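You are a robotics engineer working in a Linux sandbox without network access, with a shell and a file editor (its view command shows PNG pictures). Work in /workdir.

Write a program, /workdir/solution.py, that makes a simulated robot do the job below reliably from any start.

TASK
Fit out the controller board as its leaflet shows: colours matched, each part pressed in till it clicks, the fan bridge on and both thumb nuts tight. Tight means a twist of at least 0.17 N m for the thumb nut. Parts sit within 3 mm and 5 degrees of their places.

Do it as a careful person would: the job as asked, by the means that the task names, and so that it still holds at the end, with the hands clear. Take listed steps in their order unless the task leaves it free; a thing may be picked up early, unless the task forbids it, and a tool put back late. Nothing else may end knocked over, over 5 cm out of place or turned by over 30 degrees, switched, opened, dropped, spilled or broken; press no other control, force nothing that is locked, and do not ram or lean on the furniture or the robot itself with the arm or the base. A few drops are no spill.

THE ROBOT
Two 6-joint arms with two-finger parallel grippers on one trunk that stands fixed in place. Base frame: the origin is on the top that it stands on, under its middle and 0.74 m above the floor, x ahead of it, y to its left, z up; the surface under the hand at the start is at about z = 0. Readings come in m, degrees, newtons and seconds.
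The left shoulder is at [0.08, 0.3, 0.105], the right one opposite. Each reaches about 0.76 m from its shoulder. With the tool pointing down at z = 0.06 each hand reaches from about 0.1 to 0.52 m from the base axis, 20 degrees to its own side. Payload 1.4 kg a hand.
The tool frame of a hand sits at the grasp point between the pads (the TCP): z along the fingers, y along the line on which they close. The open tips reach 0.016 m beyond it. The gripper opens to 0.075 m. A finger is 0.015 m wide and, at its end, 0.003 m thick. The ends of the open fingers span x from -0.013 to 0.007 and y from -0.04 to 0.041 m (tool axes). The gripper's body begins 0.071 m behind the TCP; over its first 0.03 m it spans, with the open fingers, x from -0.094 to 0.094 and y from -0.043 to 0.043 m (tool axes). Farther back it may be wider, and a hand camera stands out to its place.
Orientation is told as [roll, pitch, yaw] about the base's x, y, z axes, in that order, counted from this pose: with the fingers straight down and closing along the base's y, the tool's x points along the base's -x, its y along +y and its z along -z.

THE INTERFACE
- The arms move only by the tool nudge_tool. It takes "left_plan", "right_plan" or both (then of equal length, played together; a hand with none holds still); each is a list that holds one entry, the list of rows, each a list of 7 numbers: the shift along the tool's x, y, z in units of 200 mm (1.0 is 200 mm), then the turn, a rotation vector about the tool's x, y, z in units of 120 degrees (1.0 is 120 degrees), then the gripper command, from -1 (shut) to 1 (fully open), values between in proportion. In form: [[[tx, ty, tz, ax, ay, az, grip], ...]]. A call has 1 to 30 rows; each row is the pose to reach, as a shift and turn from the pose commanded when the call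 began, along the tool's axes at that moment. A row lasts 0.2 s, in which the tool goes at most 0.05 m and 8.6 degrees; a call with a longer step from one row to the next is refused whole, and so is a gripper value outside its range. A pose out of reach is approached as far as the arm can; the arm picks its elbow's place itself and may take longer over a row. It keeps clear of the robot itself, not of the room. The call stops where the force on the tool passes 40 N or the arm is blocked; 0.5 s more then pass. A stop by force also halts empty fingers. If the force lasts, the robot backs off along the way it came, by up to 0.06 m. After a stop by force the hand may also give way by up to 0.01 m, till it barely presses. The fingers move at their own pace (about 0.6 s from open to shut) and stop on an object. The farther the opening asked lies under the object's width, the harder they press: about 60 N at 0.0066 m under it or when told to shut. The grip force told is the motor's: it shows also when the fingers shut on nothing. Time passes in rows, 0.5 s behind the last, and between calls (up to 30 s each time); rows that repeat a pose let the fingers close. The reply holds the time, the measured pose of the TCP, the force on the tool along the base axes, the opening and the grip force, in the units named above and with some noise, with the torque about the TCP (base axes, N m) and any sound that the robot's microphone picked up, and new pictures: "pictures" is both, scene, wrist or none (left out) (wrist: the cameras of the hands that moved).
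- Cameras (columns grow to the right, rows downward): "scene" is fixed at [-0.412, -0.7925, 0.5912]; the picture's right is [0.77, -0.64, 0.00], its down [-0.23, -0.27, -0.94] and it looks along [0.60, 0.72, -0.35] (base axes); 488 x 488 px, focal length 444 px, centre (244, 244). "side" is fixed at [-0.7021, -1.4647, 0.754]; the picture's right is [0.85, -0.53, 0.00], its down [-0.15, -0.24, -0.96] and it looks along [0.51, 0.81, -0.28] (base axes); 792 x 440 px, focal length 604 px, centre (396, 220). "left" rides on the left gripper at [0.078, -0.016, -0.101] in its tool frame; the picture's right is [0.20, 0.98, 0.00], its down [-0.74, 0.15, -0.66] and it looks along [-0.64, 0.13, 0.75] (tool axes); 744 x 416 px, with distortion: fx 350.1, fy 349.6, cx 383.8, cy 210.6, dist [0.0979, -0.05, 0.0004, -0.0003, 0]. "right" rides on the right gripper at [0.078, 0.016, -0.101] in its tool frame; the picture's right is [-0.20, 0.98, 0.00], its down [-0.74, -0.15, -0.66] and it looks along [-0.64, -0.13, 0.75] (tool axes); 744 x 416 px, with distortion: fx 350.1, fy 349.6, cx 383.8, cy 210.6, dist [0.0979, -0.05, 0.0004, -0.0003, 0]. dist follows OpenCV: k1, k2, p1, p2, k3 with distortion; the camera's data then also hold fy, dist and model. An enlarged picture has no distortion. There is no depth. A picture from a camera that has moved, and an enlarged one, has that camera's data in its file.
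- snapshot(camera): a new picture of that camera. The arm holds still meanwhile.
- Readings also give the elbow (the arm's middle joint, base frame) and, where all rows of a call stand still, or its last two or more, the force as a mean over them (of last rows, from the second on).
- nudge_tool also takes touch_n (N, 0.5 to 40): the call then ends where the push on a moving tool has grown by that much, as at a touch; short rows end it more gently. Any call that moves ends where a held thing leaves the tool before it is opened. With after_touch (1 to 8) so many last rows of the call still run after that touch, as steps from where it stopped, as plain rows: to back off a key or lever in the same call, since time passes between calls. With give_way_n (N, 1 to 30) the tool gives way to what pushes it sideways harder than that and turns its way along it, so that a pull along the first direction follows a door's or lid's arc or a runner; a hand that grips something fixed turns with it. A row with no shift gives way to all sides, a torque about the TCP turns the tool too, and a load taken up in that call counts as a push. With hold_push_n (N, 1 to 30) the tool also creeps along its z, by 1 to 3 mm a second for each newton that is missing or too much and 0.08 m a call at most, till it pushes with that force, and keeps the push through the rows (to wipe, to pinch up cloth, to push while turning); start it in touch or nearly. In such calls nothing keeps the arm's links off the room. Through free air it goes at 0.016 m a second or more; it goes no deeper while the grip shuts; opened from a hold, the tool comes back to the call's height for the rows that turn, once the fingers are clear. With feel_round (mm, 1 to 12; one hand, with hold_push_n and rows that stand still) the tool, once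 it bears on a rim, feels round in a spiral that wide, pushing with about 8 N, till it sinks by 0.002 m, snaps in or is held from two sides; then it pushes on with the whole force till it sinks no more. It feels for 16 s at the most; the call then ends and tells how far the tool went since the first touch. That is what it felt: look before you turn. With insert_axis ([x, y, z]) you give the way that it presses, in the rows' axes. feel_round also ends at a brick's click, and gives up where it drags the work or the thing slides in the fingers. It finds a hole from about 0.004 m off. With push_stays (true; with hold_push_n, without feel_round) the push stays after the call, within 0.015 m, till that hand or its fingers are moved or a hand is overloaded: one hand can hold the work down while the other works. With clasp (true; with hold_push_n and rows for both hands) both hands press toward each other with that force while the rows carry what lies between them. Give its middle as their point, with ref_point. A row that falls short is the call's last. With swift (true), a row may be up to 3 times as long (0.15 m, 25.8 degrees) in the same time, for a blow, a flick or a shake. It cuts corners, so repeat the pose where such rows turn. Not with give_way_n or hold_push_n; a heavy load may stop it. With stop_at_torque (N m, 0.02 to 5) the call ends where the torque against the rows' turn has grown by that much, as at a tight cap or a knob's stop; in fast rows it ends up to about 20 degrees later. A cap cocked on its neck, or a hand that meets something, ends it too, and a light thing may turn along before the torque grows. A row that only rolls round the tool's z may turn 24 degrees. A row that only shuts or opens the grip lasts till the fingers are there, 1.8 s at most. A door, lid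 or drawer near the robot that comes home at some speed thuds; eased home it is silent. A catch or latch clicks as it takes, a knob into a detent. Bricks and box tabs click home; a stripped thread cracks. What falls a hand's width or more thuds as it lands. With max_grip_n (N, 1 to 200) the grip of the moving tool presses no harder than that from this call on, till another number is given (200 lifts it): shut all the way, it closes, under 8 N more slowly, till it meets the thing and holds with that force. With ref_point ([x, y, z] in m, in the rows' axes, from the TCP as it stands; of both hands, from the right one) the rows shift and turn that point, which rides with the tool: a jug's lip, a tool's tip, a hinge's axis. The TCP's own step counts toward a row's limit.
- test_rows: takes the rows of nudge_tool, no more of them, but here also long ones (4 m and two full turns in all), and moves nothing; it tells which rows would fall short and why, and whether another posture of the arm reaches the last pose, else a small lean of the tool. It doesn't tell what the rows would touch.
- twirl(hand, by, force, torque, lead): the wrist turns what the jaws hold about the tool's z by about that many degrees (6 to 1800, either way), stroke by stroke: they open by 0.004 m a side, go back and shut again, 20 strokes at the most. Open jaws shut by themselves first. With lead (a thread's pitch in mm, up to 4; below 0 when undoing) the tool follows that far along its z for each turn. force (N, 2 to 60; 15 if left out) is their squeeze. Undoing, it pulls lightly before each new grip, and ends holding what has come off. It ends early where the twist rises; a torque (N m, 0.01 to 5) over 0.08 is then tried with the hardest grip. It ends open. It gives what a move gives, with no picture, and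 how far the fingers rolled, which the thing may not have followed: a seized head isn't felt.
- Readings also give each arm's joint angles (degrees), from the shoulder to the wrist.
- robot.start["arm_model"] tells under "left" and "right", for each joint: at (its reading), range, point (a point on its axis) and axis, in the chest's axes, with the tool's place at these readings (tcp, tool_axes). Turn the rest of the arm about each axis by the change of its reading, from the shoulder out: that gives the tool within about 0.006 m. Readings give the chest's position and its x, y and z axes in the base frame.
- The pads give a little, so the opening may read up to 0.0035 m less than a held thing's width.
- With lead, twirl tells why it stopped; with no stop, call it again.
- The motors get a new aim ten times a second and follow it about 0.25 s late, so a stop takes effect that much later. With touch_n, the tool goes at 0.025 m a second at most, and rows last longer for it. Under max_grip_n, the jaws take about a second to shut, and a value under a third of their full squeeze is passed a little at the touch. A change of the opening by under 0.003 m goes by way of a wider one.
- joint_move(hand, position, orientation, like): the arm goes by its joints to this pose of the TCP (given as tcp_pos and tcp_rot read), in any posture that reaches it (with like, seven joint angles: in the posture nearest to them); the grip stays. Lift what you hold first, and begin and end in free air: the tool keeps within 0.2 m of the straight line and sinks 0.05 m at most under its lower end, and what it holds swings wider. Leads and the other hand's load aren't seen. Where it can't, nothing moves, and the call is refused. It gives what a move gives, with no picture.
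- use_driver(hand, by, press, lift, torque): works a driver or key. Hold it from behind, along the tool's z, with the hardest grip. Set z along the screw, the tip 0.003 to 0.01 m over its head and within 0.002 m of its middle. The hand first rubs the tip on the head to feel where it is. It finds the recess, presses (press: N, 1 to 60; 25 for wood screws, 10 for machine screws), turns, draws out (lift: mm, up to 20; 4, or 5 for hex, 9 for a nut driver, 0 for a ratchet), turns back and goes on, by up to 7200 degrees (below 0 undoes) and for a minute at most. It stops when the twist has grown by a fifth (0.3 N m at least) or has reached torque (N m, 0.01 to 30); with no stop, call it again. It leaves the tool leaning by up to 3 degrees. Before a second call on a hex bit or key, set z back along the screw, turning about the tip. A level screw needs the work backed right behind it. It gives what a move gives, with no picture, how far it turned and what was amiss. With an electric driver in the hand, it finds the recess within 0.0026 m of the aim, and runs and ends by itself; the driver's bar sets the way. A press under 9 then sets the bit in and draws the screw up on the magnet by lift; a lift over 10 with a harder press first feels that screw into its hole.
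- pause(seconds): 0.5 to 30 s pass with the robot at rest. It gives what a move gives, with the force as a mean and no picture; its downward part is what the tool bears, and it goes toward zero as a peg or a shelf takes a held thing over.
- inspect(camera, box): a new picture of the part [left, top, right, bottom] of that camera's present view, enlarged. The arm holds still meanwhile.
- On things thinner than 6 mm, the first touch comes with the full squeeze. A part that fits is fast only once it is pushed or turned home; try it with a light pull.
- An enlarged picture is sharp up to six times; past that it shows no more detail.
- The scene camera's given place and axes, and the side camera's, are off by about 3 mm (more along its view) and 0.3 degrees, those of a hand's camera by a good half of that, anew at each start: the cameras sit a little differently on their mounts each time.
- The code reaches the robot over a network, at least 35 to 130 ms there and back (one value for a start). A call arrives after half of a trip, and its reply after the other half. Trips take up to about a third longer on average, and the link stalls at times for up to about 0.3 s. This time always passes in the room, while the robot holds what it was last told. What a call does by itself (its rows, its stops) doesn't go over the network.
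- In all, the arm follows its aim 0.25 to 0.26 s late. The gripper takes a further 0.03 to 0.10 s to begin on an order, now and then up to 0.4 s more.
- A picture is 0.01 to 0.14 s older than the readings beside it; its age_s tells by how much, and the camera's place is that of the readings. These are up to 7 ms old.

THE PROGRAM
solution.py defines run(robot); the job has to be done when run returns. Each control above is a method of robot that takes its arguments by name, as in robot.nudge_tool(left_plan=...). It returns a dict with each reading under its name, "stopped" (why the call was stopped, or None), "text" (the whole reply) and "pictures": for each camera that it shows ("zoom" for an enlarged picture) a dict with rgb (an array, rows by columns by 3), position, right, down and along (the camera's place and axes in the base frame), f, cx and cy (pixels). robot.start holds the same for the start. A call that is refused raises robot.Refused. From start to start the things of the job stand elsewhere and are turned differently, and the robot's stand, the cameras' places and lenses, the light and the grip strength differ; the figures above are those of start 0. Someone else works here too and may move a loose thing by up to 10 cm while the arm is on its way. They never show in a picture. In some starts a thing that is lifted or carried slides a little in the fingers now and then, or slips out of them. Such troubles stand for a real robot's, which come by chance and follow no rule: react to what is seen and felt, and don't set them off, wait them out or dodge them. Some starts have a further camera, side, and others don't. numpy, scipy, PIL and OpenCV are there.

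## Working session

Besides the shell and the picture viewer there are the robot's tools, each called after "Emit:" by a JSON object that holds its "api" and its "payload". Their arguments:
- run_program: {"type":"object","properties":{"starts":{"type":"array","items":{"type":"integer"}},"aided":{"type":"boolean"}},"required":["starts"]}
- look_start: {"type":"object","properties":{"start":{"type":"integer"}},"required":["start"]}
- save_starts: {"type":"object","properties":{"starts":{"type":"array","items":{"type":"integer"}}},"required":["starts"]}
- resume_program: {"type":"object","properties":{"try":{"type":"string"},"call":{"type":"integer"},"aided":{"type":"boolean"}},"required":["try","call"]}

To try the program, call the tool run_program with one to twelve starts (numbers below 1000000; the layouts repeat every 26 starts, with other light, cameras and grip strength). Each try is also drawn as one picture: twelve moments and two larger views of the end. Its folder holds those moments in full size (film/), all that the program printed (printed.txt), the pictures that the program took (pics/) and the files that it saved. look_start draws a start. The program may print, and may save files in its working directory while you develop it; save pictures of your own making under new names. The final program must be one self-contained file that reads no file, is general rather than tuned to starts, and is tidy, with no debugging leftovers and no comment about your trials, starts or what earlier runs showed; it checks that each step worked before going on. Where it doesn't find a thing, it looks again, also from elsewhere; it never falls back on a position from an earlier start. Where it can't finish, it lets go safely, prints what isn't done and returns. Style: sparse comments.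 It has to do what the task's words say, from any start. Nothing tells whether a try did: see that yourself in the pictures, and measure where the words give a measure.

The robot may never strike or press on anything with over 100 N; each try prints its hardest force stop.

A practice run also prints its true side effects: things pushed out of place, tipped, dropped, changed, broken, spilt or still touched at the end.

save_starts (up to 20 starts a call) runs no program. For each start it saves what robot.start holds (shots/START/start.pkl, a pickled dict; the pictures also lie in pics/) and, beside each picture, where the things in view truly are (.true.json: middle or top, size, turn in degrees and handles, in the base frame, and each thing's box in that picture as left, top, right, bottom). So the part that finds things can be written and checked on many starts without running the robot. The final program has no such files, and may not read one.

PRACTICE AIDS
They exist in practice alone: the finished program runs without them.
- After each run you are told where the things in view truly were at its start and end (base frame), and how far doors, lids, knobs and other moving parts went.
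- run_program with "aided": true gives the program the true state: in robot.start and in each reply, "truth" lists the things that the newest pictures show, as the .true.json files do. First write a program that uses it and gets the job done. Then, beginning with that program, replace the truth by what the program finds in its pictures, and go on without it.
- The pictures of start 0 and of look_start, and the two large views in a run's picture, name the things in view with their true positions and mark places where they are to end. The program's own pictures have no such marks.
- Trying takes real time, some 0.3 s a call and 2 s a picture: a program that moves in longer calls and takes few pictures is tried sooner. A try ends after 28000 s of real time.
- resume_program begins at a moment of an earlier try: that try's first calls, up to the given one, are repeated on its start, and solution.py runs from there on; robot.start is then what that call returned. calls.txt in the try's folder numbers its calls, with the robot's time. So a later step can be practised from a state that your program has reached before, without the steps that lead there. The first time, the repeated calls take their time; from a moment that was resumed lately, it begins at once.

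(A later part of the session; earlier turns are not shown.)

```bash
cd /workdir; ls; wc -l src/*; cat opt.py; cat build.py; cat dev.py
```

```text
__pycache__
an1.py
build.py
cal1.py
cal2.py
cal3.py
dev.py
devlib.py
dv.py
e1.py
e2.py
e3.py
e4.py
edit.py
ex.py
fb2.py
fb3.py
fb4.py
ffing.py
fitboard.py
fitter.py
fp2.py
fparts.py
lg.py
log.txt
m.py
mont.py
nut.py
off.py
old
opt.py
p1.py
p2.py
pics
q1.py
q10.py
q11.py
q2.py
q3.py
q4.py
q5.py
q6.py
q7.py
q8.py
q9.py
rp.py
runs
shots
solution.py
src
st.py
start0
sv.py
sv2.py
svq.py
t1.py
t10.py
t11.py
t12.py
t13.py
t14.py
t15.py
t16.py
t17.py
t18.py
t19.py
t2.py
t20.py
t21.py
t22.py
t23.py
t24.py
t25.py
t26.py
t27.py
t28.py
t29.py
t3.py
t30.py
t4.py
t5.py
t6.py
t7.py
t8.py
t9.py
truth.py
v
x1.py
x2.py
x3.py
x4.py
x5.py
x6.py
x7.py
x8.py
   234 src/a_geo.py
   123 src/b_models.py
   189 src/c_track.py
    72 src/d_kin.py
   180 src/e_arm.py
   212 src/f_find.py
    59 src/g_calib.py
    70 src/h_map.py
   286 src/i_plan.py
   206 src/j_look.py
   386 src/k_job.py
  2017 total
START=int(os.getcwd().split('start')[-1])
ONLY=list(range(8))
VARIANT={0:(16,5),1:(6,4)}[START%2]
import glob,sys
args=sys.argv[1:]; final=args[:1]==['final']
s=''.join(open(f).read() for f in sorted(glob.glob('/workdir/src/*.py')))
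if final: s=''.join(l for l in s.splitlines(True) if not l.rstrip().endswith('#dev'))
else: s+=''.join('\n\n'+open('/workdir/'+f).read() for f in args)
open('/workdir/solution.py','w').write(s); print(s.count('\n'),'lines')
import sys,pickle,time,os
sys.path.insert(0,'/workdir')
from dv import draw
from devlib import Recorder
LOG=None; ROBOT=[None]; NP=[0]; T0=time.time()
def dev(*a):
    global LOG
    if LOG is None: LOG=open('log.txt','w')
    np.set_printoptions(precision=1,suppress=True,linewidth=200)
    r=ROBOT[0]; print(f'[{r.n} {r.t:.0f}s {time.time()-T0:.0f}]' if r else '',*[np.round(x,4) if isinstance(x,float) else tuple(x) if isinstance(x,Key) else x for x in a],file=LOG,flush=True)
def dev_show(view,fits,tag):
    NP[0]+=1; cv2.imwrite(f'fit{NP[0]:03d}_{tag}.jpg',draw(view,fits,1.3)); return NP[0]
def dev_calibration(job):
    C=job.calibration
    e=np.array([step_between(C.board,sh.camera()@r)/POSE_UNITS for sh,(r,w) in C.sightings.items()])
    dev('calib',[C.count(a) for a in job.arms],'rms',np.sqrt((e**2).mean(0)).round(2).tolist(),'stand',(C.values*C.doubt)[3:6]/[MM,DEG,DEG],[a.offsets/DEG for a in job.arms],[a.hand[:3,3]/MM for a in job.arms],[a.mount_error/MM for a in job.arms],C.board[:2,3].round(4).tolist(),round(yaw_of(C.board)/DEG,1))
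def dev_examine(shot,part,match,others):
    v=shot.view(); pic=dict(shot.picture); pic['rgb']=cv2.imencode('.png',pic['rgb'])[1]
    pickle.dump(dict(i=NP[0]+1,n=ROBOT[0].n,kind=part.kind.name,former=part.pose,found=match and match.pose,board=others[3][1],fitted=FITTED[:],picture=pic,camera=shot.camera(),tool=shot.tool(),gains=shot.arm.gains,gap=shot.gap,width=shot.gap,side=shot.arm.side),open('examines.pkl','ab'))
    if not match: return dev('examine',dev_show(v,[],'ex'),part.kind.name,None)
    F=Fit([v],part.kind.shape,match.pose,[1e-5]*6,others,spans=(.7,))
    P=min(match.pose@part.kind.turns,key=lambda pose:np.linalg.norm(step_between(part.pose,pose)[3:]))
    dev('examine',dev_show(v,[F],'ex'),part.kind.name,round(float(match.merit),2),round(F.quality,2),step_between(part.pose,P)/POSE_UNITS)
def dev_sight(job,shot,view,tool,held,fit,host):
    h=job.hold; pic=dict(shot.picture); pic['rgb']=cv2.imencode('.png',pic['rgb'])[1]
    pickle.dump(dict(i=NP[0]+1,n=ROBOT[0].n,kind=h.part.kind.name,held=held,fit=inv(tool)@fit.pose,host=host.pose,width=h.width,board=job.board,fitted=FITTED[:],picture=pic,camera=shot.camera(),tool=tool,gains=shot.arm.gains,gap=shot.gap,side=shot.arm.side),open('sights.pkl','ab'))
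    dev('sight',dev_show(view,[fit,host],'si'),round(fit.quality,2),fit.count,round(host.quality,2),host.count,'inhand',step_between(held,inv(tool)@fit.pose)/POSE_UNITS,'host',step_between(job.board,host.pose)/POSE_UNITS)
def dev_seated(job,seat,turn):
    hold=job.hold; arm=hold.arm
    if seat.kind in (BRIDGE,NUT): return
    held=hold.pose; arm.play([arm.pushing(arm.joints,-2*Z)]*2)
    b=job.sight(); true=inv(arm.pose)@b@seat.pose@turn
    dev('SEATED',seat.kind.name,arm.side,round(hold.width*1e3),'true-held(tool)',step_between(held,true)/POSE_UNITS,'true-now',step_between(hold.pose,true)/POSE_UNITS)
def checkpoint(job,i):
    C=job.calibration; name=lambda a:a.side
    d=dict(i=i,n=ROBOT[0].n,clutter=np.float16(job.clutter),working=job.working and job.working.side,first=C.first,values=C.values,
        parts=[(p.kind.name,p.pose,p.merit,False) for p in job.parts],fitted=FITTED[:],
        arms=[dict(gains=a.gains,mount_error=a.mount_error,opening=a.opening,aim=a.aim,adrift=a.adrift,reply={k:v for k,v in a.reply.items() if k!='pictures'},shot=(dict(a.first_shot.picture),a.first_shot.mount)) for a in job.arms])
    for a in d['arms']: a['shot'][0]['rgb']=None
    pickle.dump(d,open(f'ck{i:02d}.pkl','wb')); dev('CHECKPOINT',i,'call',ROBOT[0].n)
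FITTED=[]
_mark=Job.mark_fitted
SEATS=PART_SEATS+TOP_SEATS
def _mark2(s,part,seat,turn): FITTED.append((part.kind.name,seat.pose@turn)); _mark(s,part,seat,turn)
Job.mark_fitted=_mark2
def restore(robot,f):
    d=pickle.load(open(f,'rb')); K={k.name:k for k in KINDS}; robot.n=d['n']
    pics={}
    for side,a in zip(('left','right'),d['arms']): pics[side]=dict(a['shot'][0],rgb=np.zeros((416,744,3),np.uint8))
    robot.start=dict(d['arms'][0]['reply'],pictures=pics); job=Job(robot)
    for arm,a in zip(job.arms,d['arms']):
        arm.read(a['reply']); arm.gains,arm.mount_error,arm.opening,arm.aim=a['gains'],a['mount_error'],a['opening'],a['aim']; arm.first_shot.mount=a['shot'][1]; arm.adrift=a.get('adrift',False)
        if d['working']==arm.side: job.working=arm
    job.calibration=C=Calibration(job.arms,d['first']); C.values=d['values']; C._adopt(C.values); job.clutter=np.float32(d['clutter'])
    job.parts=[Part(Match(K[n],P,None,0,m)) for n,P,m,f in d['parts'] if not f]; job.filled=[s for s in SEATS if any(np.allclose(P[:3,3],s.pose[:3,3]) for n,P in d['fitted'])]
    FITTED[:]=d['fitted']
    job.assembly=Shape(BOARD.shape.pieces+[piece.placed(P) for n,P in FITTED for piece in K[n].shape.pieces],2.0)
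    return job,d['i']
RESUME=None; ONLY=None
dev_checkpoint=checkpoint; whole_run=run
def run(robot):
    ROBOT[0]=robot=Recorder(robot); seats=SEATS
    if ONLY is None and not RESUME:
        whole_run(robot); return dev('END',len(FITTED),'fitted',__import__('resource').getrusage(0).ru_maxrss//1024,'MB',round(time.process_time()),'cpu s')
    if RESUME: job,i0=restore(robot,'/workdir/runs/'+RESUME)
    else: job=Job(robot); job.prepare(); i0=0
    for i in (range(i0,len(seats)) if ONLY is None else ONLY):
        checkpoint(job,i)
        why=job.fill(seats[i]); job.secure()
        if why: print('Not done:',seats[i].kind.name,why); dev('NOT FITTED',why)
    checkpoint(job,(ONLY[-1] if ONLY else len(seats)-1)+1)
    job.park(); dev('END',__import__('resource').getrusage(0).ru_maxrss//1024,'MB',round(time.process_time()),'cpu s')
```

```bash
cd /workdir; cat src/a_geo.py src/b_models.py
```

```text
"""Fits out the arm controller board, guided by the hand cameras."""
import contextlib
import functools
import itertools
from collections import namedtuple

import cv2
import numpy as np
from scipy import ndimage
from scipy.optimize import least_squares
from scipy.spatial import ConvexHull
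from scipy.spatial.transform import Rotation

MM = 1e-3
DEG = np.pi / 180
X, Y, Z = np.eye(3)
DOWN = np.diag([-1.0, 1.0, -1.0])


# ---------------------------------------------------------------- geometry

def unit(v):
    return v / np.maximum(np.linalg.norm(v, axis=-1, keepdims=True), 1e-12)


def cross(a, b):
    return a[..., [1, 2, 0]] * b[..., [2, 0, 1]] - a[..., [2, 0, 1]] * b[..., [1, 2, 0]]


def rot(vector):
    return cv2.Rodrigues(np.asarray(vector, float))[0]


def rotvec(matrix):
    return Rotation.from_matrix(matrix[:3, :3]).as_rotvec()


def frame(rotation=None, place=(0, 0, 0)):
    pose = np.eye(4)
    if rotation is not None:
        pose[:3, :3] = rotation
    pose[:3, 3] = place
    return pose


def inv(pose):
    return frame(pose[:3, :3].T, -pose[:3, :3].T @ pose[:3, 3])


def apply(pose, points):
    return np.asarray(points) @ pose[:3, :3].T + pose[:3, 3]


def shifted(poses, shift):
    poses = poses.copy()
    poses[..., :3, 3] += shift
    return poses


def stepped(pose, step):
    """The pose shifted by step[:3] and turned about its own origin by step[3:]."""
    return frame(rot(step[3:]) @ pose[:3, :3], pose[:3, 3] + step[:3])


def step_between(start, end):
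    return np.r_[end[:3, 3] - start[:3, 3], rotvec(end[:3, :3] @ start[:3, :3].T)]


def lever(arm):
    """Turns a step about a point into the step of a pose that lies this far from it."""
    return np.block([[np.eye(3), cross(np.eye(3), arm).T], [np.zeros((3, 3)), np.eye(3)]])


def yaw_of(pose):
    return np.arctan2(pose[1, 0], pose[0, 0])


def upright(pose):
    return pose[2, 2] > 0.9


def wrapped(angle):
    return (angle + np.pi) % (2 * np.pi) - np.pi


def nearest_rotation(matrix):
    left, _, right = np.linalg.svd(matrix)
    return left @ right


# ---------------------------------------------------------------- solids

# Mean tone, then its spread: along the streak that gloss and blur draw (x, y), across it, and in brightness.
PALETTE = {
    "wood": (0.115, 0.33, 2.95, 0.01, 0.045, 0.025, 0.25), "red": (0.63, 0.53, 2.55, 0.17, 0.09, 0.06, 0.28),
    "blue": (-0.11, -0.37, 2.58, 0.08, 0.18, 0.05, 0.28), "yellow": (0.18, 0.85, 2.72, 0.02, 0.2, 0.045, 0.3),
    "purple": (0.29, -0.2, 2.56, 0.055, -0.13, 0.055, 0.28), "green": (-0.35, 0.3, 2.72, 0.12, 0.015, 0.055, 0.28),
    "teal": (-0.43, -0.13, 2.7, 0.15, 0.1, 0.055, 0.28), "orange": (0.48, 0.82, 2.78, 0.05, 0.13, 0.045, 0.25),
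    "pcb": (-0.26, 0.15, 2.52, 0.09, 0.025, 0.05, 0.22), "black": (0.055, 0.12, 2.35, 0.015, 0.07, 0.04, 0.22),
    "pale": (0.048, 0.14, 3.02, 0.012, 0.055, 0.032, 0.22), "finger": (0.04, 0.1, 2.55, 0.012, 0.055, 0.03, 0.2),
    "steel": (0.048, 0.14, 2.92, 0.012, 0.055, 0.03, 0.45),
}
COLOUR = {name: index for index, name in enumerate(PALETTE)}


class Piece:
    """A convex solid of one colour; its corners are given in mm."""

    def __init__(self, corners, colour, bevel=0.0, traced=True):
        self.corners = np.array(corners, float) * MM
        self.colour, self.bevel, self.traced = COLOUR[colour], bevel * MM, traced
        hull = ConvexHull(self.corners)
        _, first = np.unique(hull.equations.round(6) + 0.0, axis=0, return_index=True)
        self.planes = hull.equations[first]
        normals = hull.equations[:, :3]
        self.edges = [
            (*self.corners[np.delete(hull.simplices[i], k)], normals[i], normals[j])
            for i, row in enumerate(hull.neighbors) for k, j in enumerate(row)
            if j > i and normals[i] @ normals[j] < 0.9999]

    def placed(self, pose):
        return Piece(apply(pose, self.corners) / MM, list(PALETTE)[self.colour], self.bevel / MM, self.traced)


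def prism(outline, z0, z1, colour, **options):
    return Piece([(x, y, z) for x, y in outline for z in (z0, z1)], colour, **options)


def rectangle(width, depth, x=0.0, y=0.0):
    return [(x + i * width / 2, y + j * depth / 2) for i, j in ((1, 1), (-1, 1), (-1, -1), (1, -1))]


def box(width, depth, z0, z1, colour, x=0.0, y=0.0, **options):
    return prism(rectangle(width, depth, x, y), z0, z1, colour, **options)


def disc(diameter, z0, z1, colour, x=0.0, y=0.0, sides=12, **options):
    angles = np.arange(sides) * 2 * np.pi / sides
    radius = diameter / 2 * 3 / (1 + 2 * np.cos(np.pi / sides))
    outline = np.c_[x + radius * np.cos(angles), y + radius * np.sin(angles)]
    return prism(outline, z0, z1, colour, **options)


def keyed_foot(width, depth, height, key, colour):
    outline = rectangle(width, depth)[1:] + [(width / 2, depth / 2 - key), (width / 2 - key, depth / 2)]
    return prism(outline, 0, height, colour)


def socket(width, depth, z0, z1, colour, x=0.0, y=0.0, wall=2.6, lead=1.1):
    """Four walls whose tops slope inward; width and depth are the outer sizes."""
    outer = rectangle(width, depth, x, y)
    inner = rectangle(width - 2 * wall, depth - 2 * wall, x, y)
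    return [Piece([(*outer[k], z) for k in (i - 1, i) for z in (z0, z1)]
                  + [(*inner[k], z) for k in (i - 1, i) for z in (z0, z1 - lead)], colour)
            for i in range(4)]


class Shape:
    """A rigid union of pieces, with points along its edges for tracking."""

    def __init__(self, pieces, spacing=1.5):
        self.pieces = pieces
        self.planes = np.tile([0.0, 0, 0, -1], (len(pieces), max(len(p.planes) for p in pieces), 1))
        for row, piece in zip(self.planes, pieces):
            row[:len(piece.planes)] = piece.planes
        self.colours = np.array([p.colour for p in pieces])
        self.centres = np.array([(p.corners.min(0) + p.corners.max(0)) / 2 for p in pieces])
        self.radii = np.array([np.linalg.norm(p.corners - c, axis=1).max()
                               for p, c in zip(pieces, self.centres)])
        self.core = max(pieces, key=lambda p: np.ptp(p.corners, axis=0).prod()).planes
        self.corners = np.vstack([p.corners for p in pieces])
        self.centre = (self.corners.min(0) + self.corners.max(0)) / 2
        self.radius = np.linalg.norm(self.corners - self.centre, axis=1).max()
        rows = []
        for piece in pieces:
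            for a, b, n1, n2 in piece.edges:
                length = np.linalg.norm(b - a)
                count = int(round(length / (spacing * MM) + 0.3))
                rows += [np.r_[a + (b - a) * (k + 0.5) / count, (b - a) / length, n1, n2,
                               piece.bevel, piece.traced, piece.colour] for k in range(count)]
        rows = np.array(rows)
        self.trace = rows[rows[:, 13] > 0]

    def back_to_front(self, eye):
        """The order in which to paint the pieces, judged by the faces of the largest one."""
        heights = self.centres @ self.core[:, :3].T + self.core[:, 3]
        facing = np.sign(self.core[:, :3] @ eye + self.core[:, 3])[heights.argmax(1)]
        return np.argsort(np.maximum(heights.max(1), 0) * facing)

    def skin(self, spacing):
        """Points all over the pieces' surfaces, about that many mm apart."""
        points = []
        for piece in self.pieces:
            for triangle in piece.corners[ConvexHull(piece.corners).simplices]:
                count = int(np.ptp(triangle, axis=0).max() / (spacing * MM) * 2) + 1
                points += [np.array([i, j, count - i - j]) @ triangle / count
                           for i in range(count + 1) for j in range(count + 1 - i)]
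        points = np.vstack([self.corners, points])
        _, first = np.unique(np.round(points / (spacing * MM)), axis=0, return_index=True)
        return np.vstack([np.unique(self.corners, axis=0), points[first]])

    def cast(self, origin, rays):
        """Distance, colour and face normal of each unit ray's first hit."""
        reach, colour, normal = np.full(len(rays), np.inf), np.zeros(len(rays), int), np.zeros(rays.shape)
        to_centres = self.centres - origin
        miss = (to_centres ** 2).sum(1) - np.maximum(rays @ to_centres.T, 0) ** 2
        ray, piece = np.nonzero(miss < self.radii ** 2)
        height = (self.planes[..., :3] @ origin + self.planes[..., 3])[piece]
        slope = np.einsum("pfk,pk->pf", self.planes[piece, :, :3], rays[ray])
        crossing = -height / np.where(np.abs(slope) < 1e-9, 1e-9, slope)
        entries = np.where(slope <= -1e-9, crossing, -np.inf)
        entry = entries.max(1)
        hit = np.flatnonzero((entry < np.where(slope > -1e-9, crossing, np.inf).min(1)) & (entry > 0))
        hit = hit[np.argsort(-entry[hit])]
        reach[ray[hit]] = entry[hit]
        colour[ray[hit]] = self.colours[piece[hit]]
        normal[ray[hit]] = self.planes[piece[hit], entries[hit].argmax(1), :3]
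        return reach, colour, normal


def cast(bodies, origin, rays):
    """First hits among (shape, pose) bodies: distance, colour, normal and the body's index."""
    reach, colour = np.full(len(rays), np.inf), np.zeros(len(rays), int)
    normal, owner = np.zeros(rays.shape), np.full(len(rays), -1)
    for index, (shape, pose) in enumerate(bodies):
        to_centre = apply(pose, shape.centre) - origin
        near = np.flatnonzero(to_centre @ to_centre - np.maximum(rays @ to_centre, 0) ** 2 < shape.radius ** 2)
        if len(near):
            far, tint, face = shape.cast(apply(inv(pose), origin), rays[near] @ pose[:3, :3])
            first = far < reach[near]
            near = near[first]
            reach[near], colour[near], owner[near] = far[first], tint[first], index
            normal[near] = face[first] @ pose[:3, :3].T
    return reach, colour, normal, owner


# ---------------------------------------------------------------- the kit and the gripper

PCB_TOP = 12.0
FOOT = 8.0
RIM = 6.9
STANDOFF = 38.2
STUD = 10.3
DRIVER_COLOURS = ("red", "blue", "yellow", "purple")
FUSE_COLOURS = ("red", "blue", "yellow")
COLUMNS = (-69, -23, 23, 69)
FUSE_COLUMNS = (38, 66, 94)
STUD_PLACES = ((-102, 44), (102, 44))


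class Kind:
    """A kind of part. Its grips are boxes (width, depth, z0, z1, x) in mm that the jaws may take."""

    def __init__(self, name, colour, pieces, grips, symmetry=1, spacing=1.0):
        self.name, self.colour, self.symmetry = name, COLOUR[colour], symmetry
        self.shape = Shape(pieces, spacing)
        self.grips = np.array(grips, float) * MM
        self.turns = np.array([frame(rot(Z * 2 * np.pi * k / symmetry)) for k in range(symmetry)])
        self.rests = self._rests()

    def _rests(self):
        """The poses in which the part can lie on the table, the upright one first."""
        corners = self.shape.corners
        weight = np.average(self.shape.centres, 0, [np.ptp(piece.corners, axis=0).prod() for piece in self.shape.pieces])
        rests = [np.eye(4)]
        for plane in ConvexHull(corners).equations:
            rest = frame(Rotation.align_vectors(-Z, plane[:3])[0].as_matrix(), -plane[3] * Z)
            placed = apply(rest, corners) / MM
            base = cv2.convexHull(np.float32(placed[placed[:, 2] < 0.3, :2]))
            steady = cv2.pointPolygonTest(base, tuple(apply(rest, weight)[:2] / MM), True) > 1.2
            if steady and all(rest[2, :3] @ (other @ turn)[2, :3] < 0.97 for other in rests for turn in self.turns):
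                rests.append(rest)
        return rests


def driver(colour):
    top = 17.9
    return Kind(f"{colour} driver module", colour, [
        keyed_foot(18, 28, FOOT, 4.2, "black"), box(23, 33, FOOT, top, colour, bevel=0.6),
        *socket(19.2, 19.2, top, top + 3.9, colour, y=5, wall=2.25, lead=1.0),
        box(10.3, 10.3, top, top + 0.1, "pale", y=5), disc(6.5, top, top + 1.3, "pale", y=-11.1),
    ], [(23, 33, 10, top, 0)])


def heat_sink(colour):
    fins = [box(1.15, 14, 4.6, 17, colour, x=3.21 * k) for k in range(-2, 3)]
    return Kind(f"{colour} heat sink", colour, [box(14, 14, 0, 4.6, colour, bevel=0.3)] + fins,
                [(14, 14, 6.7, 17, 0)], symmetry=2)


def fuse(colour):
    label = box(6, 10, 28.7, 28.75, "wood", traced=False)
    return Kind(f"{colour} fuse", colour, [box(6, 24, 0, 8.7, "pale"), box(9, 28.8, 8.7, 28.7, colour, bevel=0.6), label],
                [(9, 28.8, 13, 28.7, 0)], symmetry=2)


DRIVERS = [driver(colour) for colour in DRIVER_COLOURS]
HEAT_SINKS = [heat_sink(colour) for colour in DRIVER_COLOURS]
FUSES = [fuse(colour) for colour in FUSE_COLOURS]
TERMINAL = Kind("terminal block", "green", [
    keyed_foot(20, 11, FOOT, 3.5, "green"), box(22.8, 13.9, FOOT, 20.8, "green", bevel=0.4),
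    *(disc(3.7, 20.8, 21, "pale", 5.12 * (k - 1.5), 1.6, sides=8) for k in range(4)),
    *(box(3, 0.2, 10.4, 15.2, "black", 5.12 * (k - 1.5), -6.98) for k in range(4)),
], [(22.8, 13.9, 10, 20.8, 0)], spacing=0.8)
PROCESSOR = Kind("processor module", "teal", [
    keyed_foot(46, 16, FOOT, 4, "black"), box(52, 22.2, FOOT, 16.6, "teal", bevel=0.6),
    box(22, 16, 16.6, 19.2, "pale", x=5, bevel=0.3), box(7.3, 9.2, 16.6, 19.5, "pale", x=-22.5, bevel=0.5),
], [(52, 22.2, 9.7, 16.6, 0)])
RELAY = Kind("relay", "orange", [
    keyed_foot(22, 22, FOOT, 4, "black"), box(26, 26, FOOT, 31.7, "orange", bevel=0.6),
    disc(4, 31.7, 31.9, "black", 8.2, 8.2, sides=8),
], [(26, 26, 15, 31.7, 0)])
BRIDGE = Kind("fan bridge", "black", [box(222, 40, 0, 2.4, "pale")] + [piece for side in (-1, 1) for piece in (
    box(39.7, 39.7, 2.4, 14, "black", 46 * side, bevel=0.6), disc(16.2, 14, 14.3, "pale", 46 * side, sides=16),
    disc(7, 2.4, 2.45, "black", 102 * side))],
    [(39.7, 39.7, 5, 14, 46 * side) for side in (-1, 1)], symmetry=2, spacing=2.0)
NUT = Kind("thumb nut", "steel", [
    disc(24.5, 0, 12.3, "wood", sides=24, traced=False), disc(24.2, 12.3, 12.4, "steel", sides=24),
    disc(6.8, 12.4, 12.45, "black", traced=False),
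], [(24.5, 24.5, 3.5, 12.4, 0)], symmetry=24)
BRIDGE.rests = BRIDGE.rests[:1]
KINDS = DRIVERS + HEAT_SINKS + [TERMINAL, PROCESSOR, RELAY] + FUSES + [BRIDGE, NUT]


def board_pieces():
    """The empty board: x to the right, y to the back, the origin on top of its middle."""
    pieces = [box(231.7, 151.6, -PCB_TOP, -3, "black"), box(224, 144, -3, 0, "pcb")]
    for x, colour in zip(COLUMNS, DRIVER_COLOURS):
        pieces += [box(31.2, 41.4, 0, 0.05, colour, x, 44), *socket(23.8, 33.8, 0, RIM, "black", x, 44),
                   *socket(25.8, 16.8, 0, RIM, "green", x, -52)]
    for x, colour in zip(FUSE_COLUMNS, FUSE_COLOURS):
        pieces += [box(19.2, 36.3, 0, 0.05, colour, x, -8), *socket(11.8, 29.8, 0, RIM, "black", x, -8)]
    pieces += socket(51.8, 21.8, 0, RIM, "black", -66, -8) + socket(27.8, 27.8, 0, RIM, "pale", -4, -8)
    for x, y in STUD_PLACES:
        pieces += [disc(10.8, 0, STANDOFF, "yellow", x, y), disc(6, STANDOFF, STANDOFF + STUD, "pale", x, y),
                   disc(8, 0, 7.6, "black", x, -56), disc(6.4, 7.6, 7.7, "pale", x, -56),
                   box(22, 23.6, -PCB_TOP, 2 - PCB_TOP, "pale", 127 * np.sign(x)),
                   disc(9, 2 - PCB_TOP, 5 - PCB_TOP, "pale", 127 * np.sign(x), traced=False)]
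    return pieces


def finger_pieces(side, sections, **options):
    """Sections are (z, least x, thickness, set-back of the inner face); side is +1 or -1."""
    rings = [[(x, side * y, z) for x, y in ((6.1, back), (6.1, thick), (least, back / 2), (least, back / 2 + 1))]
             for z, least, thick, back in sections]
    return [Piece(a + b, "finger", **options) for a, b in zip(rings, rings[1:])]


FINGER_ENDS = ((14.6, -5.6, 2.9, 0), (-9.6, -25.4, 7, 1.4), (-27.2, -42.2, 13.7, 2.9))
FINGER_ROOTS = ((-27.2, -43, 14, 2), (-42, -70, 22, 0), (-52, -98, 27, 0), (-70, -98, 27, 0))
BOARD = Kind("controller board", "pcb", board_pieces(), [], spacing=2.5)
FINGERS = {side: Shape(finger_pieces(side, FINGER_ENDS) + finger_pieces(side, FINGER_ROOTS, traced=False), 1.5)
           for side in (-1, 1)}
PALM = Shape([box(104, 86, -90, -64, "finger", x=-46), disc(60, -200, -90, "finger", x=-44, sides=8)], 6)
ARM_FOOT = Shape([box(76, 204, 0, 20, "finger"), disc(80, 20, 70, "finger")], 50)
MAST = np.array([-0.03, 0.0, 0.0])
CAMERA_CASE = Shape([box(34, 80, -128, -93, "finger", x=86)], 6)
```

```bash
cd /workdir; cat src/c_track.py src/d_kin.py src/e_arm.py
```

```text
# ---------------------------------------------------------------- pictures and edge tracking

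TONE_AXES = np.array([[0.707, -0.707, 0], [0.408, 0.408, -0.816], [0.2, 0.2, 0.2]], np.float32).T


def tone(rgb):
    """Two log-chroma values and a weakened log-brightness."""
    return np.log(np.asarray(rgb, np.float32) + 12) @ TONE_AXES


TONES, STREAKS, SPREADS = np.split(np.float32(list(PALETTE.values())), [3, 5], axis=1)
STREAK_LENGTHS = np.linalg.norm(STREAKS, axis=1)
WOOD_RGB = np.array([190, 160, 115])


def camera_frame(picture):
    axes = np.array([picture["right"], picture["down"], picture["along"]]).T
    return frame(nearest_rotation(axes), picture["position"])


class View:
    """A colour-balanced picture with its lens and its camera's pose in the room."""

    def __init__(self, picture, pose, gains, gripper=()):
        self.image = picture["rgb"].astype(np.float32) * np.float32(gains)
        self.size = np.array(self.image.shape[1::-1])
        self.focal = np.array([picture["f"], picture.get("fy", picture["f"])])
        self.centre = np.array([picture["cx"], picture["cy"]]) - 0.5
        self.lens = np.array(picture.get("dist", np.zeros(5)), float)
        self.pose = pose
        self.open = ~self.covered(gripper, 4)

    def covered(self, bodies, stride):
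        """Where the bodies show, a little generously, at every so many pixels."""
        counts = self.size[::-1] // stride + 1
        pixels = np.indices(counts).reshape(2, -1).T[:, ::-1] * float(stride)
        hits = np.isfinite(cast(bodies, self.pose[:3, 3], self.rays(pixels))[0])
        return ndimage.binary_dilation(hits.reshape(counts), iterations=2)

    def _bend(self, flat):
        k1, k2, p1, p2, _ = self.lens
        x, y = flat[..., 0], flat[..., 1]
        r2 = np.minimum(x * x + y * y, 2.0)
        radial = flat * (k1 * r2 + k2 * r2 * r2)[..., None]
        return radial + np.stack([2 * p1 * x * y + p2 * (r2 + 2 * x * x), p1 * (r2 + 2 * y * y) + 2 * p2 * x * y], -1)

    def project(self, points):
        local = apply(inv(self.pose), points)
        flat = local[..., :2] / np.maximum(local[..., 2:], 1e-3)
        return (flat + self._bend(flat)) * self.focal + self.centre

    def rays(self, pixels):
        bent = flat = (pixels - self.centre) / self.focal
        for _ in range(4 if self.lens.any() else 0):
            flat = bent - self._bend(flat)
        return unit(np.concatenate([flat, np.ones_like(flat[..., :1])], -1)) @ self.pose[:3, :3].T

    def inside(self, pixels, margin=3):
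        return ((pixels > margin) & (pixels < self.size - 1 - margin)).all(-1)

    def sees(self, pixels):
        cells = np.clip(pixels / 4 + 0.5, 0, self.size // 4).astype(int)
        return self.inside(pixels) & self.open[cells[..., 1], cells[..., 0]]

    def sample(self, pixels):
        return cv2.remap(self.image, np.float32(pixels), None, cv2.INTER_LINEAR, borderMode=cv2.BORDER_REPLICATE)

    def pixel_size(self, point):
        return np.linalg.norm(point - self.pose[:3, 3]) / self.focal[0]


def strangeness(tones, colours):
    """The squared distance of the tones from the palette's colours, in units of their spread."""
    x, y, light = np.moveaxis(tones - TONES[colours], -1, 0)
    cosine, sine = np.moveaxis(STREAKS[colours], -1, 0) / STREAK_LENGTHS[colours]
    return (((x * cosine + y * sine) / STREAK_LENGTHS[colours]) ** 2
            + ((x * sine - y * cosine) / SPREADS[colours, 0]) ** 2 + (light / SPREADS[colours, 1]) ** 2)


def likeness(tones, colours):
    return (1 + strangeness(tones, colours) / 20) ** -2


class Outline:
    """The edges of a body that a view should show, with the colours on their two sides."""

    def __init__(self, view, shape, pose, others):
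        self.view = view
        rows, turn, eye = shape.trace, pose[:3, :3], view.pose[:3, 3]
        sight = unit(rows[:, :3] - apply(inv(pose), eye))
        n1, n2 = rows[:, 6:9], rows[:, 9:12]
        front1, front2 = (n1 * sight).sum(1) < 0, (n2 * sight).sum(1) < 0
        rim = front1 != front2
        keep = rim | (front1 & ((n1 * n2).sum(1) < 0.8))
        keep &= view.inside(view.project(apply(pose, rows[:, :3])))
        keep &= np.abs((rows[:, 3:6] * sight).sum(1)) < 0.97
        rows, sight, n1, n2, rim = rows[keep], sight[keep], n1[keep], n2[keep], rim[keep]
        outward = unit(cross(rows[:, 3:6], sight))
        outward *= np.sign((outward * (n1 + n2)).sum(1) + 1e-9)[:, None]
        sharp = apply(pose, rows[:, :3])
        pixels = view.project(sharp)
        tangent = unit(view.project(sharp + rows[:, 3:6] @ turn.T * 1e-4) - pixels)
        normals = np.c_[tangent[:, 1], -tangent[:, 0]]
        normals *= np.sign(((view.project(sharp + outward @ turn.T * 1e-4) - pixels) * normals).sum(1))[:, None]
        aside = np.clip(0.5 * MM / view.pixel_size(apply(pose, shape.centre)), 1.2, 3.0)
        rays = view.rays(np.vstack([pixels, pixels - aside * normals, pixels + aside * normals]))
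        reach, colour, face, _ = (np.split(a, 3) for a in cast([(shape, pose)] + others, eye, rays))
        depth = np.linalg.norm(sharp - eye, axis=1)
        stepped_back = np.minimum(reach[2], 9) > depth + 3 * MM
        shaded = ((face[1] * face[2]).sum(1) < 0.8) | stepped_back
        keep = (reach[0] > depth - 0.4 * MM) & (np.abs(reach[1] - depth) < 4 * MM) & (reach[2] > depth - 4 * MM)
        keep &= (colour[1] != colour[2]) | shaded
        rounded = rows[:, :3] + rows[:, 12:13] * (np.where(rim[:, None], outward, unit(n1 + n2)) - n1 - n2)
        self.points, self.normals = rounded[keep], normals[keep]
        self.inner, self.outer = colour[1][keep], colour[2][keep]

    def search(self, pose, span):
        """Looks across each edge for its place; gives the pixels found and their weights."""
        view, count = self.view, len(self.points)
        if not count:
            return np.zeros((0, 2)), np.zeros(0)
        world = apply(pose, self.points)
        span = max(span / view.pixel_size(world.mean(0)), 2.0)
        stride = max(span / 12, 0.75)
        half = int(np.ceil(span / stride))
        offsets = np.arange(-half - 3, half + 4) * stride
        pixels = view.project(world)
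        colours = view.sample(pixels[:, None] + offsets[:, None] * self.normals[:, None])
        tones = tone(colours)
        change = (tones[:, 1:-5] + tones[:, 2:-4] - tones[:, 4:-2] - tones[:, 5:-1]) / 2
        expected = TONES[self.inner] - TONES[self.outer]
        same = (self.inner == self.outer)[:, None]
        contrast = np.where(same, np.abs(change[..., 2]), (change * unit(expected)[:, None]).sum(2))
        contrast = np.clip(contrast / np.where(same, 0.35, 0.1 + 0.5 * np.linalg.norm(expected, axis=1)[:, None]), 0, 1.5)
        match = ((0.1 + 0.9 * likeness(tones[:, :-6], self.inner[:, None]))
                 * (0.4 + 0.6 * likeness(tones[:, 6:], self.outer[:, None])))
        score = contrast * match
        best = (score * np.exp(-0.7 * (offsets[3:-3] / span) ** 2)).argmax(1)
        rows = np.arange(count)[:, None]
        window = colours[rows, best[:, None] + np.arange(7)]
        slope = (np.diff(window, axis=1) * unit(window[:, 5] - window[:, 1])[:, None]).sum(2)
        slope = np.maximum(slope - 0.3 * slope.max(1, keepdims=True), 0) ** 2 + 1e-9
        found = offsets[best + 3] + stride * (slope @ (np.arange(6) - 2.5)) / slope.sum(1)
        weights = np.minimum(score[rows[:, 0], best], 1.0) * view.inside(pixels)
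        return pixels + found[:, None] * self.normals, np.where(weights > 0.08, weights, 0)

    def errors(self, pose, pixels):
        """The distances to the pixels found, in metres, and how a step of the pose changes them."""
        view = self.view
        world = apply(pose, self.points)
        local = apply(inv(view.pose), world)
        scale = local[:, 2] / view.focal[0]
        errors = ((pixels - view.project(world)) * self.normals).sum(1) * scale
        push = np.c_[self.normals, -(self.normals * local[:, :2]).sum(1) / local[:, 2]] @ view.pose[:3, :3].T
        return errors, np.c_[push, cross(world - pose[:3, 3], push)], scale


class Fit:
    """A body's pose, drawn from a guess onto the edges in the views."""

    def __init__(self, views, shape, guess, doubt, others=(), spans=(4, 2, 1, 0.6), axes=np.eye(6), start=None):
        self.pose, self.quality, self.count = guess if start is None else start, 0.0, 0
        prior = axes @ np.diag(1 / np.square(doubt)) @ axes.T
        self.information = np.zeros((6, 6))
        traced_at = None
        for span in np.array(spans) * MM:
            if traced_at is None or np.abs(step_between(traced_at, self.pose) * [1, 1, 1, .03, .03, .03]).max() > MM:
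                outlines = [Outline(view, shape, self.pose, list(others)) for view in views]
                outlines, traced_at = [o for o in outlines if len(o.points)], self.pose
            if not outlines:
                return
            found = [o.search(self.pose, span) for o in outlines]
            strength = np.concatenate([weights for _, weights in found])
            for softness in (0.6, 0.3, 0.2):
                errors, slopes, scale = map(np.concatenate, zip(*(
                    o.errors(self.pose, pixels) for o, (pixels, _) in zip(outlines, found))))
                noise = 0.1 * MM + 0.5 * scale
                agreement = 1 / (1 + (errors / np.maximum(softness * span, noise)) ** 2) ** 2
                weights = strength * agreement / (3 * np.maximum(0.1 * span, noise)) ** 2
                self.information = slopes.T @ (slopes * weights[:, None])
                pull = slopes.T @ (weights * errors) - prior @ step_between(guess, self.pose)
                self.pose = stepped(self.pose, np.linalg.solve(self.information + prior, pull))
            marked = np.concatenate([o.inner != o.outer for o in outlines])
            close = (strength > 0.15) & (np.abs(errors) < 0.25 * MM + scale)
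            self.count = int(close.sum())
            self.quality = (close * np.where(marked, 1, 0.2)).sum() / (np.where(marked, 1, 0.2).sum() + 3)
            self.outlines, self.found = outlines, found


# ---------------------------------------------------------------- arm kinematics

SHOULDER = np.array([0.02, 0.105])
UPPER_ARM = 0.264
FOREARM = np.array([0.245, 0.06])
WRIST_LINK = 0.074
WRIST_TO_TCP = np.array([0.044, 0.0, 0.1663])
HAND_AT_ZERO = np.array([[0.0, 0, 1], [0, 1, 0], [-1, 0, 0]])
JOINT_RANGE = np.array([[-140, -88, 2, -88, 2, -118], [140, 118, 175, 88, 178, 118]]) * DEG
UNFOLDED = np.array([-5, 90, 85, 90]) * DEG
JOINT_STIFFNESS = np.array([80.0, 80, 80, 10, 10, 10])


def spin(axis, angles):
    """Rotation matrices about a coordinate axis."""
    i, j = (axis + 1) % 3, (axis + 2) % 3
    turn = np.zeros(np.shape(angles) + (3, 3))
    turn[..., axis, axis] = 1
    turn[..., i, i] = turn[..., j, j] = np.cos(angles)
    turn[..., j, i] = np.sin(angles)
    turn[..., i, j] = -turn[..., j, i]
    return turn


def links(joints):
    """Points on the six joint axes, the axes, and the tool's pose."""
    q1, q2, q3, q4, q5, q6 = np.moveaxis(joints, -1, 0)
    turret = spin(2, q1)
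    upper = turret @ spin(1, q2)
    fore = upper @ spin(1, q3 - np.pi / 2)
    pitch = fore @ spin(1, q4)
    swing = pitch @ spin(2, np.pi / 2 - q5)
    hand = swing @ spin(0, q6) @ HAND_AT_ZERO
    shoulder = turret @ [SHOULDER[0], 0, SHOULDER[1]]
    elbow = shoulder + upper[..., 2] * UPPER_ARM
    knuckle = elbow + fore @ [FOREARM[0], 0, FOREARM[1]]
    wrist = knuckle + pitch[..., 0] * WRIST_LINK
    pose = np.zeros(hand.shape[:-2] + (4, 4))
    pose[..., :3, :3], pose[..., :3, 3], pose[..., 3, 3] = hand, wrist + hand @ WRIST_TO_TCP, 1
    points = np.stack([0 * shoulder, shoulder, elbow, knuckle, wrist, wrist], -2)
    axes = np.stack([turret[..., 2], upper[..., 1], fore[..., 1], pitch[..., 1], -swing[..., 2], swing[..., 0]], -2)
    return points, axes, pose


def forward(joints):
    return links(joints)[2]


def jacobian(joints):
    points, axes, pose = links(joints)
    return np.hstack([cross(axes, pose[:3, 3] - points), axes]).T


def inverse(poses, least_bend=0.0):
    """Elbow-up joint angles of tool poses; beyond reach, the arm points that way with its least bend."""
    hand = poses[..., :3, :3]
    wrist = poses[..., :3, 3] - hand @ WRIST_TO_TCP
    q1 = np.arctan2(wrist[..., 1], wrist[..., 0])
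    hand = spin(2, -q1) @ hand
    swing = -np.arcsin(np.clip(hand[..., 1, 2], -1, 1))
    pitch = np.arctan2(-hand[..., 2, 2], hand[..., 0, 2])
    rolled = spin(2, swing) @ spin(1, -pitch) @ hand
    out = np.hypot(wrist[..., 0], wrist[..., 1]) - WRIST_LINK * np.cos(pitch) - SHOULDER[0]
    up = wrist[..., 2] + WRIST_LINK * np.sin(pitch) - SHOULDER[1]
    fore = np.hypot(*FOREARM)
    bend = np.arccos(np.clip((out ** 2 + up ** 2 - UPPER_ARM ** 2 - fore ** 2) / (2 * UPPER_ARM * fore), -1, np.cos(least_bend)))
    q2 = np.arctan2(out, up) - np.arctan2(fore * np.sin(bend), UPPER_ARM + fore * np.cos(bend))
    q3 = bend + np.arctan2(FOREARM[1], FOREARM[0])
    return np.stack([q1, q2, q3, pitch - q2 - q3 + np.pi / 2, swing + np.pi / 2,
                     np.arctan2(rolled[..., 2, 1], rolled[..., 1, 1])], -1)


# ---------------------------------------------------------------- one arm and its camera

WIDE_OPEN = 0.075
JOINT_PLAY = np.array([0.3, 0.65, -0.6, 0.35, 0.35, 0.35]) * DEG
JOINT_SAG = np.array([0, 0.08, 0.15, 0.05, 0, 0]) * DEG
SHAKE = (3, -2.5, 2, -1.6, 1.3, -1, 0.6, 0)
Pop = namedtuple("Pop", "spot with_click")


class Halted(Exception):
    """A move ended early."""


class Shot:
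    """A picture with what is needed to place it again after a new calibration."""

    def __init__(self, arm, picture):
        self.arm, self.picture, self.joints, self.gap = arm, picture, arm.joints, arm.gap
        self.mount = inv(arm.reading) @ camera_frame(picture)

    def tool(self):
        return self.arm.pose_at(self.joints)

    def camera(self):
        return self.tool() @ shifted(self.mount, self.arm.mount_error)

    def view(self):
        return View(self.picture, self.camera(), self.arm.gains, self.gripper())

    def gripper(self, gap=None):
        tool, half = self.tool(), (gap or self.gap) / 2
        return [(FINGERS[side], tool @ frame(place=Y * side * half)) for side in FINGERS] + [(PALM, tool)]


class Arm:
    """Joint angles are as the motors read them; poses are true ones, as far as calibrated."""

    def __init__(self, robot, side):
        self.robot, self.side, self.sign = robot, side, 1 if side == "left" else -1
        self.foot = frame(place=(0.06, 0.3 * self.sign, 0))
        self.stand, self.offsets, self.hand = self.foot, np.zeros(6), np.eye(4)
        self.mount_error, self.gains = np.zeros(3), np.ones(3)
        self.opening, self.clicks, self.pops = WIDE_OPEN, 0, []
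        self.read(robot.start)
        self.first_shot = Shot(self, robot.start["pictures"][side])
        self.aim, self.adrift = self.joints, True

    def read(self, reply):
        turn = Rotation.from_euler("xyz", reply[f"{self.side}_tcp_rot"], degrees=True).as_matrix()
        self.reading = frame(turn @ DOWN, reply[f"{self.side}_tcp_pos"])
        self.joints = inverse(inv(self.foot) @ self.reading)
        self.gap = reply[f"{self.side}_finger_gap"]
        self.twist = reply[f"{self.side}_wrist_torque"][2]
        self.reply = reply

    def call(self, control, **arguments):
        """Uses a control of the robot; counts clicks, and notes where the fingertips were if a catch is heard to let go."""
        reply = getattr(self.robot, control)(**arguments)
        if f"{self.side}_tcp_pos" in reply:
            self.read(reply)
        self.clicks += "snap" in reply["text"]
        if "pop" in reply["text"]:
            self.pops.append(Pop(apply(self.pose, 0.015 * Z), "snap" in reply["text"]))
            dev("  POP", "snap" in reply["text"])  #dev
        return reply

    def posture(self, degrees):
        """Joint angles given for the right arm, mirrored for the left."""
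        joints = np.array(degrees, float)
        return (joints if self.sign < 0 else joints * [-1, 1, 1, 1, -1, -1] + [0, 0, 0, 0, 180, 0]) * DEG

    def pose_at(self, joints):
        return self.stand @ forward(joints + self.offsets) @ self.hand

    def joints_for(self, poses, least_bend=0.0):
        return inverse(inv(self.stand) @ poses @ inv(self.hand), least_bend) - self.offsets

    @property
    def pose(self):
        return self.pose_at(self.joints)

    def anchor(self):
        """Makes the commanded pose known again by commanding the present one."""
        if self.adrift:
            self.aim = np.clip(self.joints, JOINT_RANGE[0] + DEG / 2, JOINT_RANGE[1] - DEG / 2)
            pose = self.foot @ forward(self.aim)
            angles = Rotation.from_matrix(pose[:3, :3] @ DOWN).as_euler("xyz", degrees=True)
            with contextlib.suppress(self.robot.Refused):
                self.call("joint_move", hand=self.side, position=pose[:3, 3].tolist(), orientation=angles.tolist(),
                          like=list(self.reply[f"{self.side}_joint angles"]))
                self.adrift = False

    def rows(self, path):
        """The rows of one call through these joint angles, from the present aim."""
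        rows, turn = [], np.zeros(3)
        for step in inv(forward(self.aim)) @ forward(np.array(path)):
            turn = min((rotvec(step) - laps * 2 * np.pi * unit(rotvec(step)) for laps in (0, 1)),
                       key=lambda choice: np.linalg.norm(choice - turn))
            rows.append([*step[:3, 3] / 0.2, *turn / (120 * DEG), 2 * self.opening / WIDE_OPEN - 1])
        return np.array(rows)

    def allows(self, stations):
        """False if the robot finds that the way through these joint angles brings it too near itself."""
        if self.adrift or abs(self.gap - self.opening) > 0.002:
            self.grip(self.opening)
        path = np.array(stations)[np.unique(np.linspace(0, len(stations) - 1, 30).astype(int))]
        with contextlib.suppress(self.robot.Refused):
            verdict = self.call("test_rows", **{f"{self.side}_plan": [self.rows(path).tolist()]})["text"]
            dev("   ", verdict[:200])  #dev
            return "would meet" not in verdict
        return True

    def divide(self, stations, pace):
        """Joint angles for each row through the stations, at most pace apart."""
        path, last = [], self.aim
        for station in np.clip(np.reshape(stations, (-1, 6)), JOINT_RANGE[0] + DEG / 2, JOINT_RANGE[1] - DEG / 2):
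            poses = forward(np.linspace(last, station, 7))
            steps = np.array([step_between(a, b) for a, b in zip(poses, poses[1:])])
            share = max(np.linalg.norm(steps[:, :3], axis=1).max() / pace,
                        np.linalg.norm(steps[:, 3:], axis=1).max() / (8 * DEG))
            path += list(np.linspace(last, station, int(6 * share) + 2)[1:])
            last = station
        return path

    def play(self, stations, pace=0.04, **options):
        """Moves through the joint angles."""
        self.anchor()
        path = self.divide(stations, pace)
        while path:
            turns = np.abs(np.array(path[:30]) - self.aim).sum(1)
            count = max(1, int(np.cumprod(turns < 170 * DEG).sum()))
            plan = {f"{self.side}_plan": [self.rows(path[:count]).tolist()]}
            self.call("nudge_tool", pictures="none", **plan, **options)
            self.aim, path = path[count - 1], path[count:]
            if self.reply["stopped"] or "out of reach" in self.reply["text"]:
                self.adrift = True
                raise Halted(self.reply["stopped"] or "out of reach")

    def line(self, start, end):
        """Joint angles along a straight line of the tool."""
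        change = step_between(start, end)
        count = int(np.linalg.norm(change[:3]) / 0.01) + 1
        return list(self.joints_for(np.array([stepped(start, change * k / count) for k in range(1, count + 1)]), 10 * DEG))

    def settling(self, joints, strength=1.0):
        """A dying shake that takes the joints' friction out of where the arm comes to rest."""
        return [joints - JOINT_SAG + JOINT_PLAY * swing * strength for swing in SHAKE]

    def home_in(self, lead, joints):
        """Moves through the lead to the joint angles, and shakes again while the tool rests off its mark."""
        aim = joints
        for _ in range(3):
            self.play(lead + self.settling(aim, 0.75))
            miss = (self.pose - self.pose_at(joints))[:3, 3]
            if not 1.3 * MM < np.linalg.norm(miss * [0.6, 0.6, 1]) < 6 * MM:
                break
            lead, aim = [], aim - (self.joints - joints) / 2
        return miss

    def pushing(self, joints, force):
        """The aim that makes the tool at these joint angles push with this force."""
        return joints + jacobian(joints + self.offsets)[:3].T @ force / JOINT_STIFFNESS

    def grip(self, opening):
        self.opening = opening
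        self.play([self.joints if self.adrift else self.aim] * 3)

    def snapshot(self):
        return Shot(self, self.call("snapshot", camera=self.side)["pictures"][self.side])

    def zoom(self, point, radius):
        """An enlarged shot of the ball round the point."""
        whole = self.first_shot
        view = View(whole.picture, self.pose @ shifted(whole.mount, self.mount_error), self.gains)
        half = view.size / 2 * np.clip(radius / view.pixel_size(point) / (view.size[1] / 2), 0.2, 0.9)
        middle = np.clip(view.project(point), half, view.size - half)
        corners = [int(value) for value in (*(middle - half), *(middle + half))]
        return Shot(self, self.call("inspect", camera=self.side, box=corners)["pictures"]["zoom"])
```

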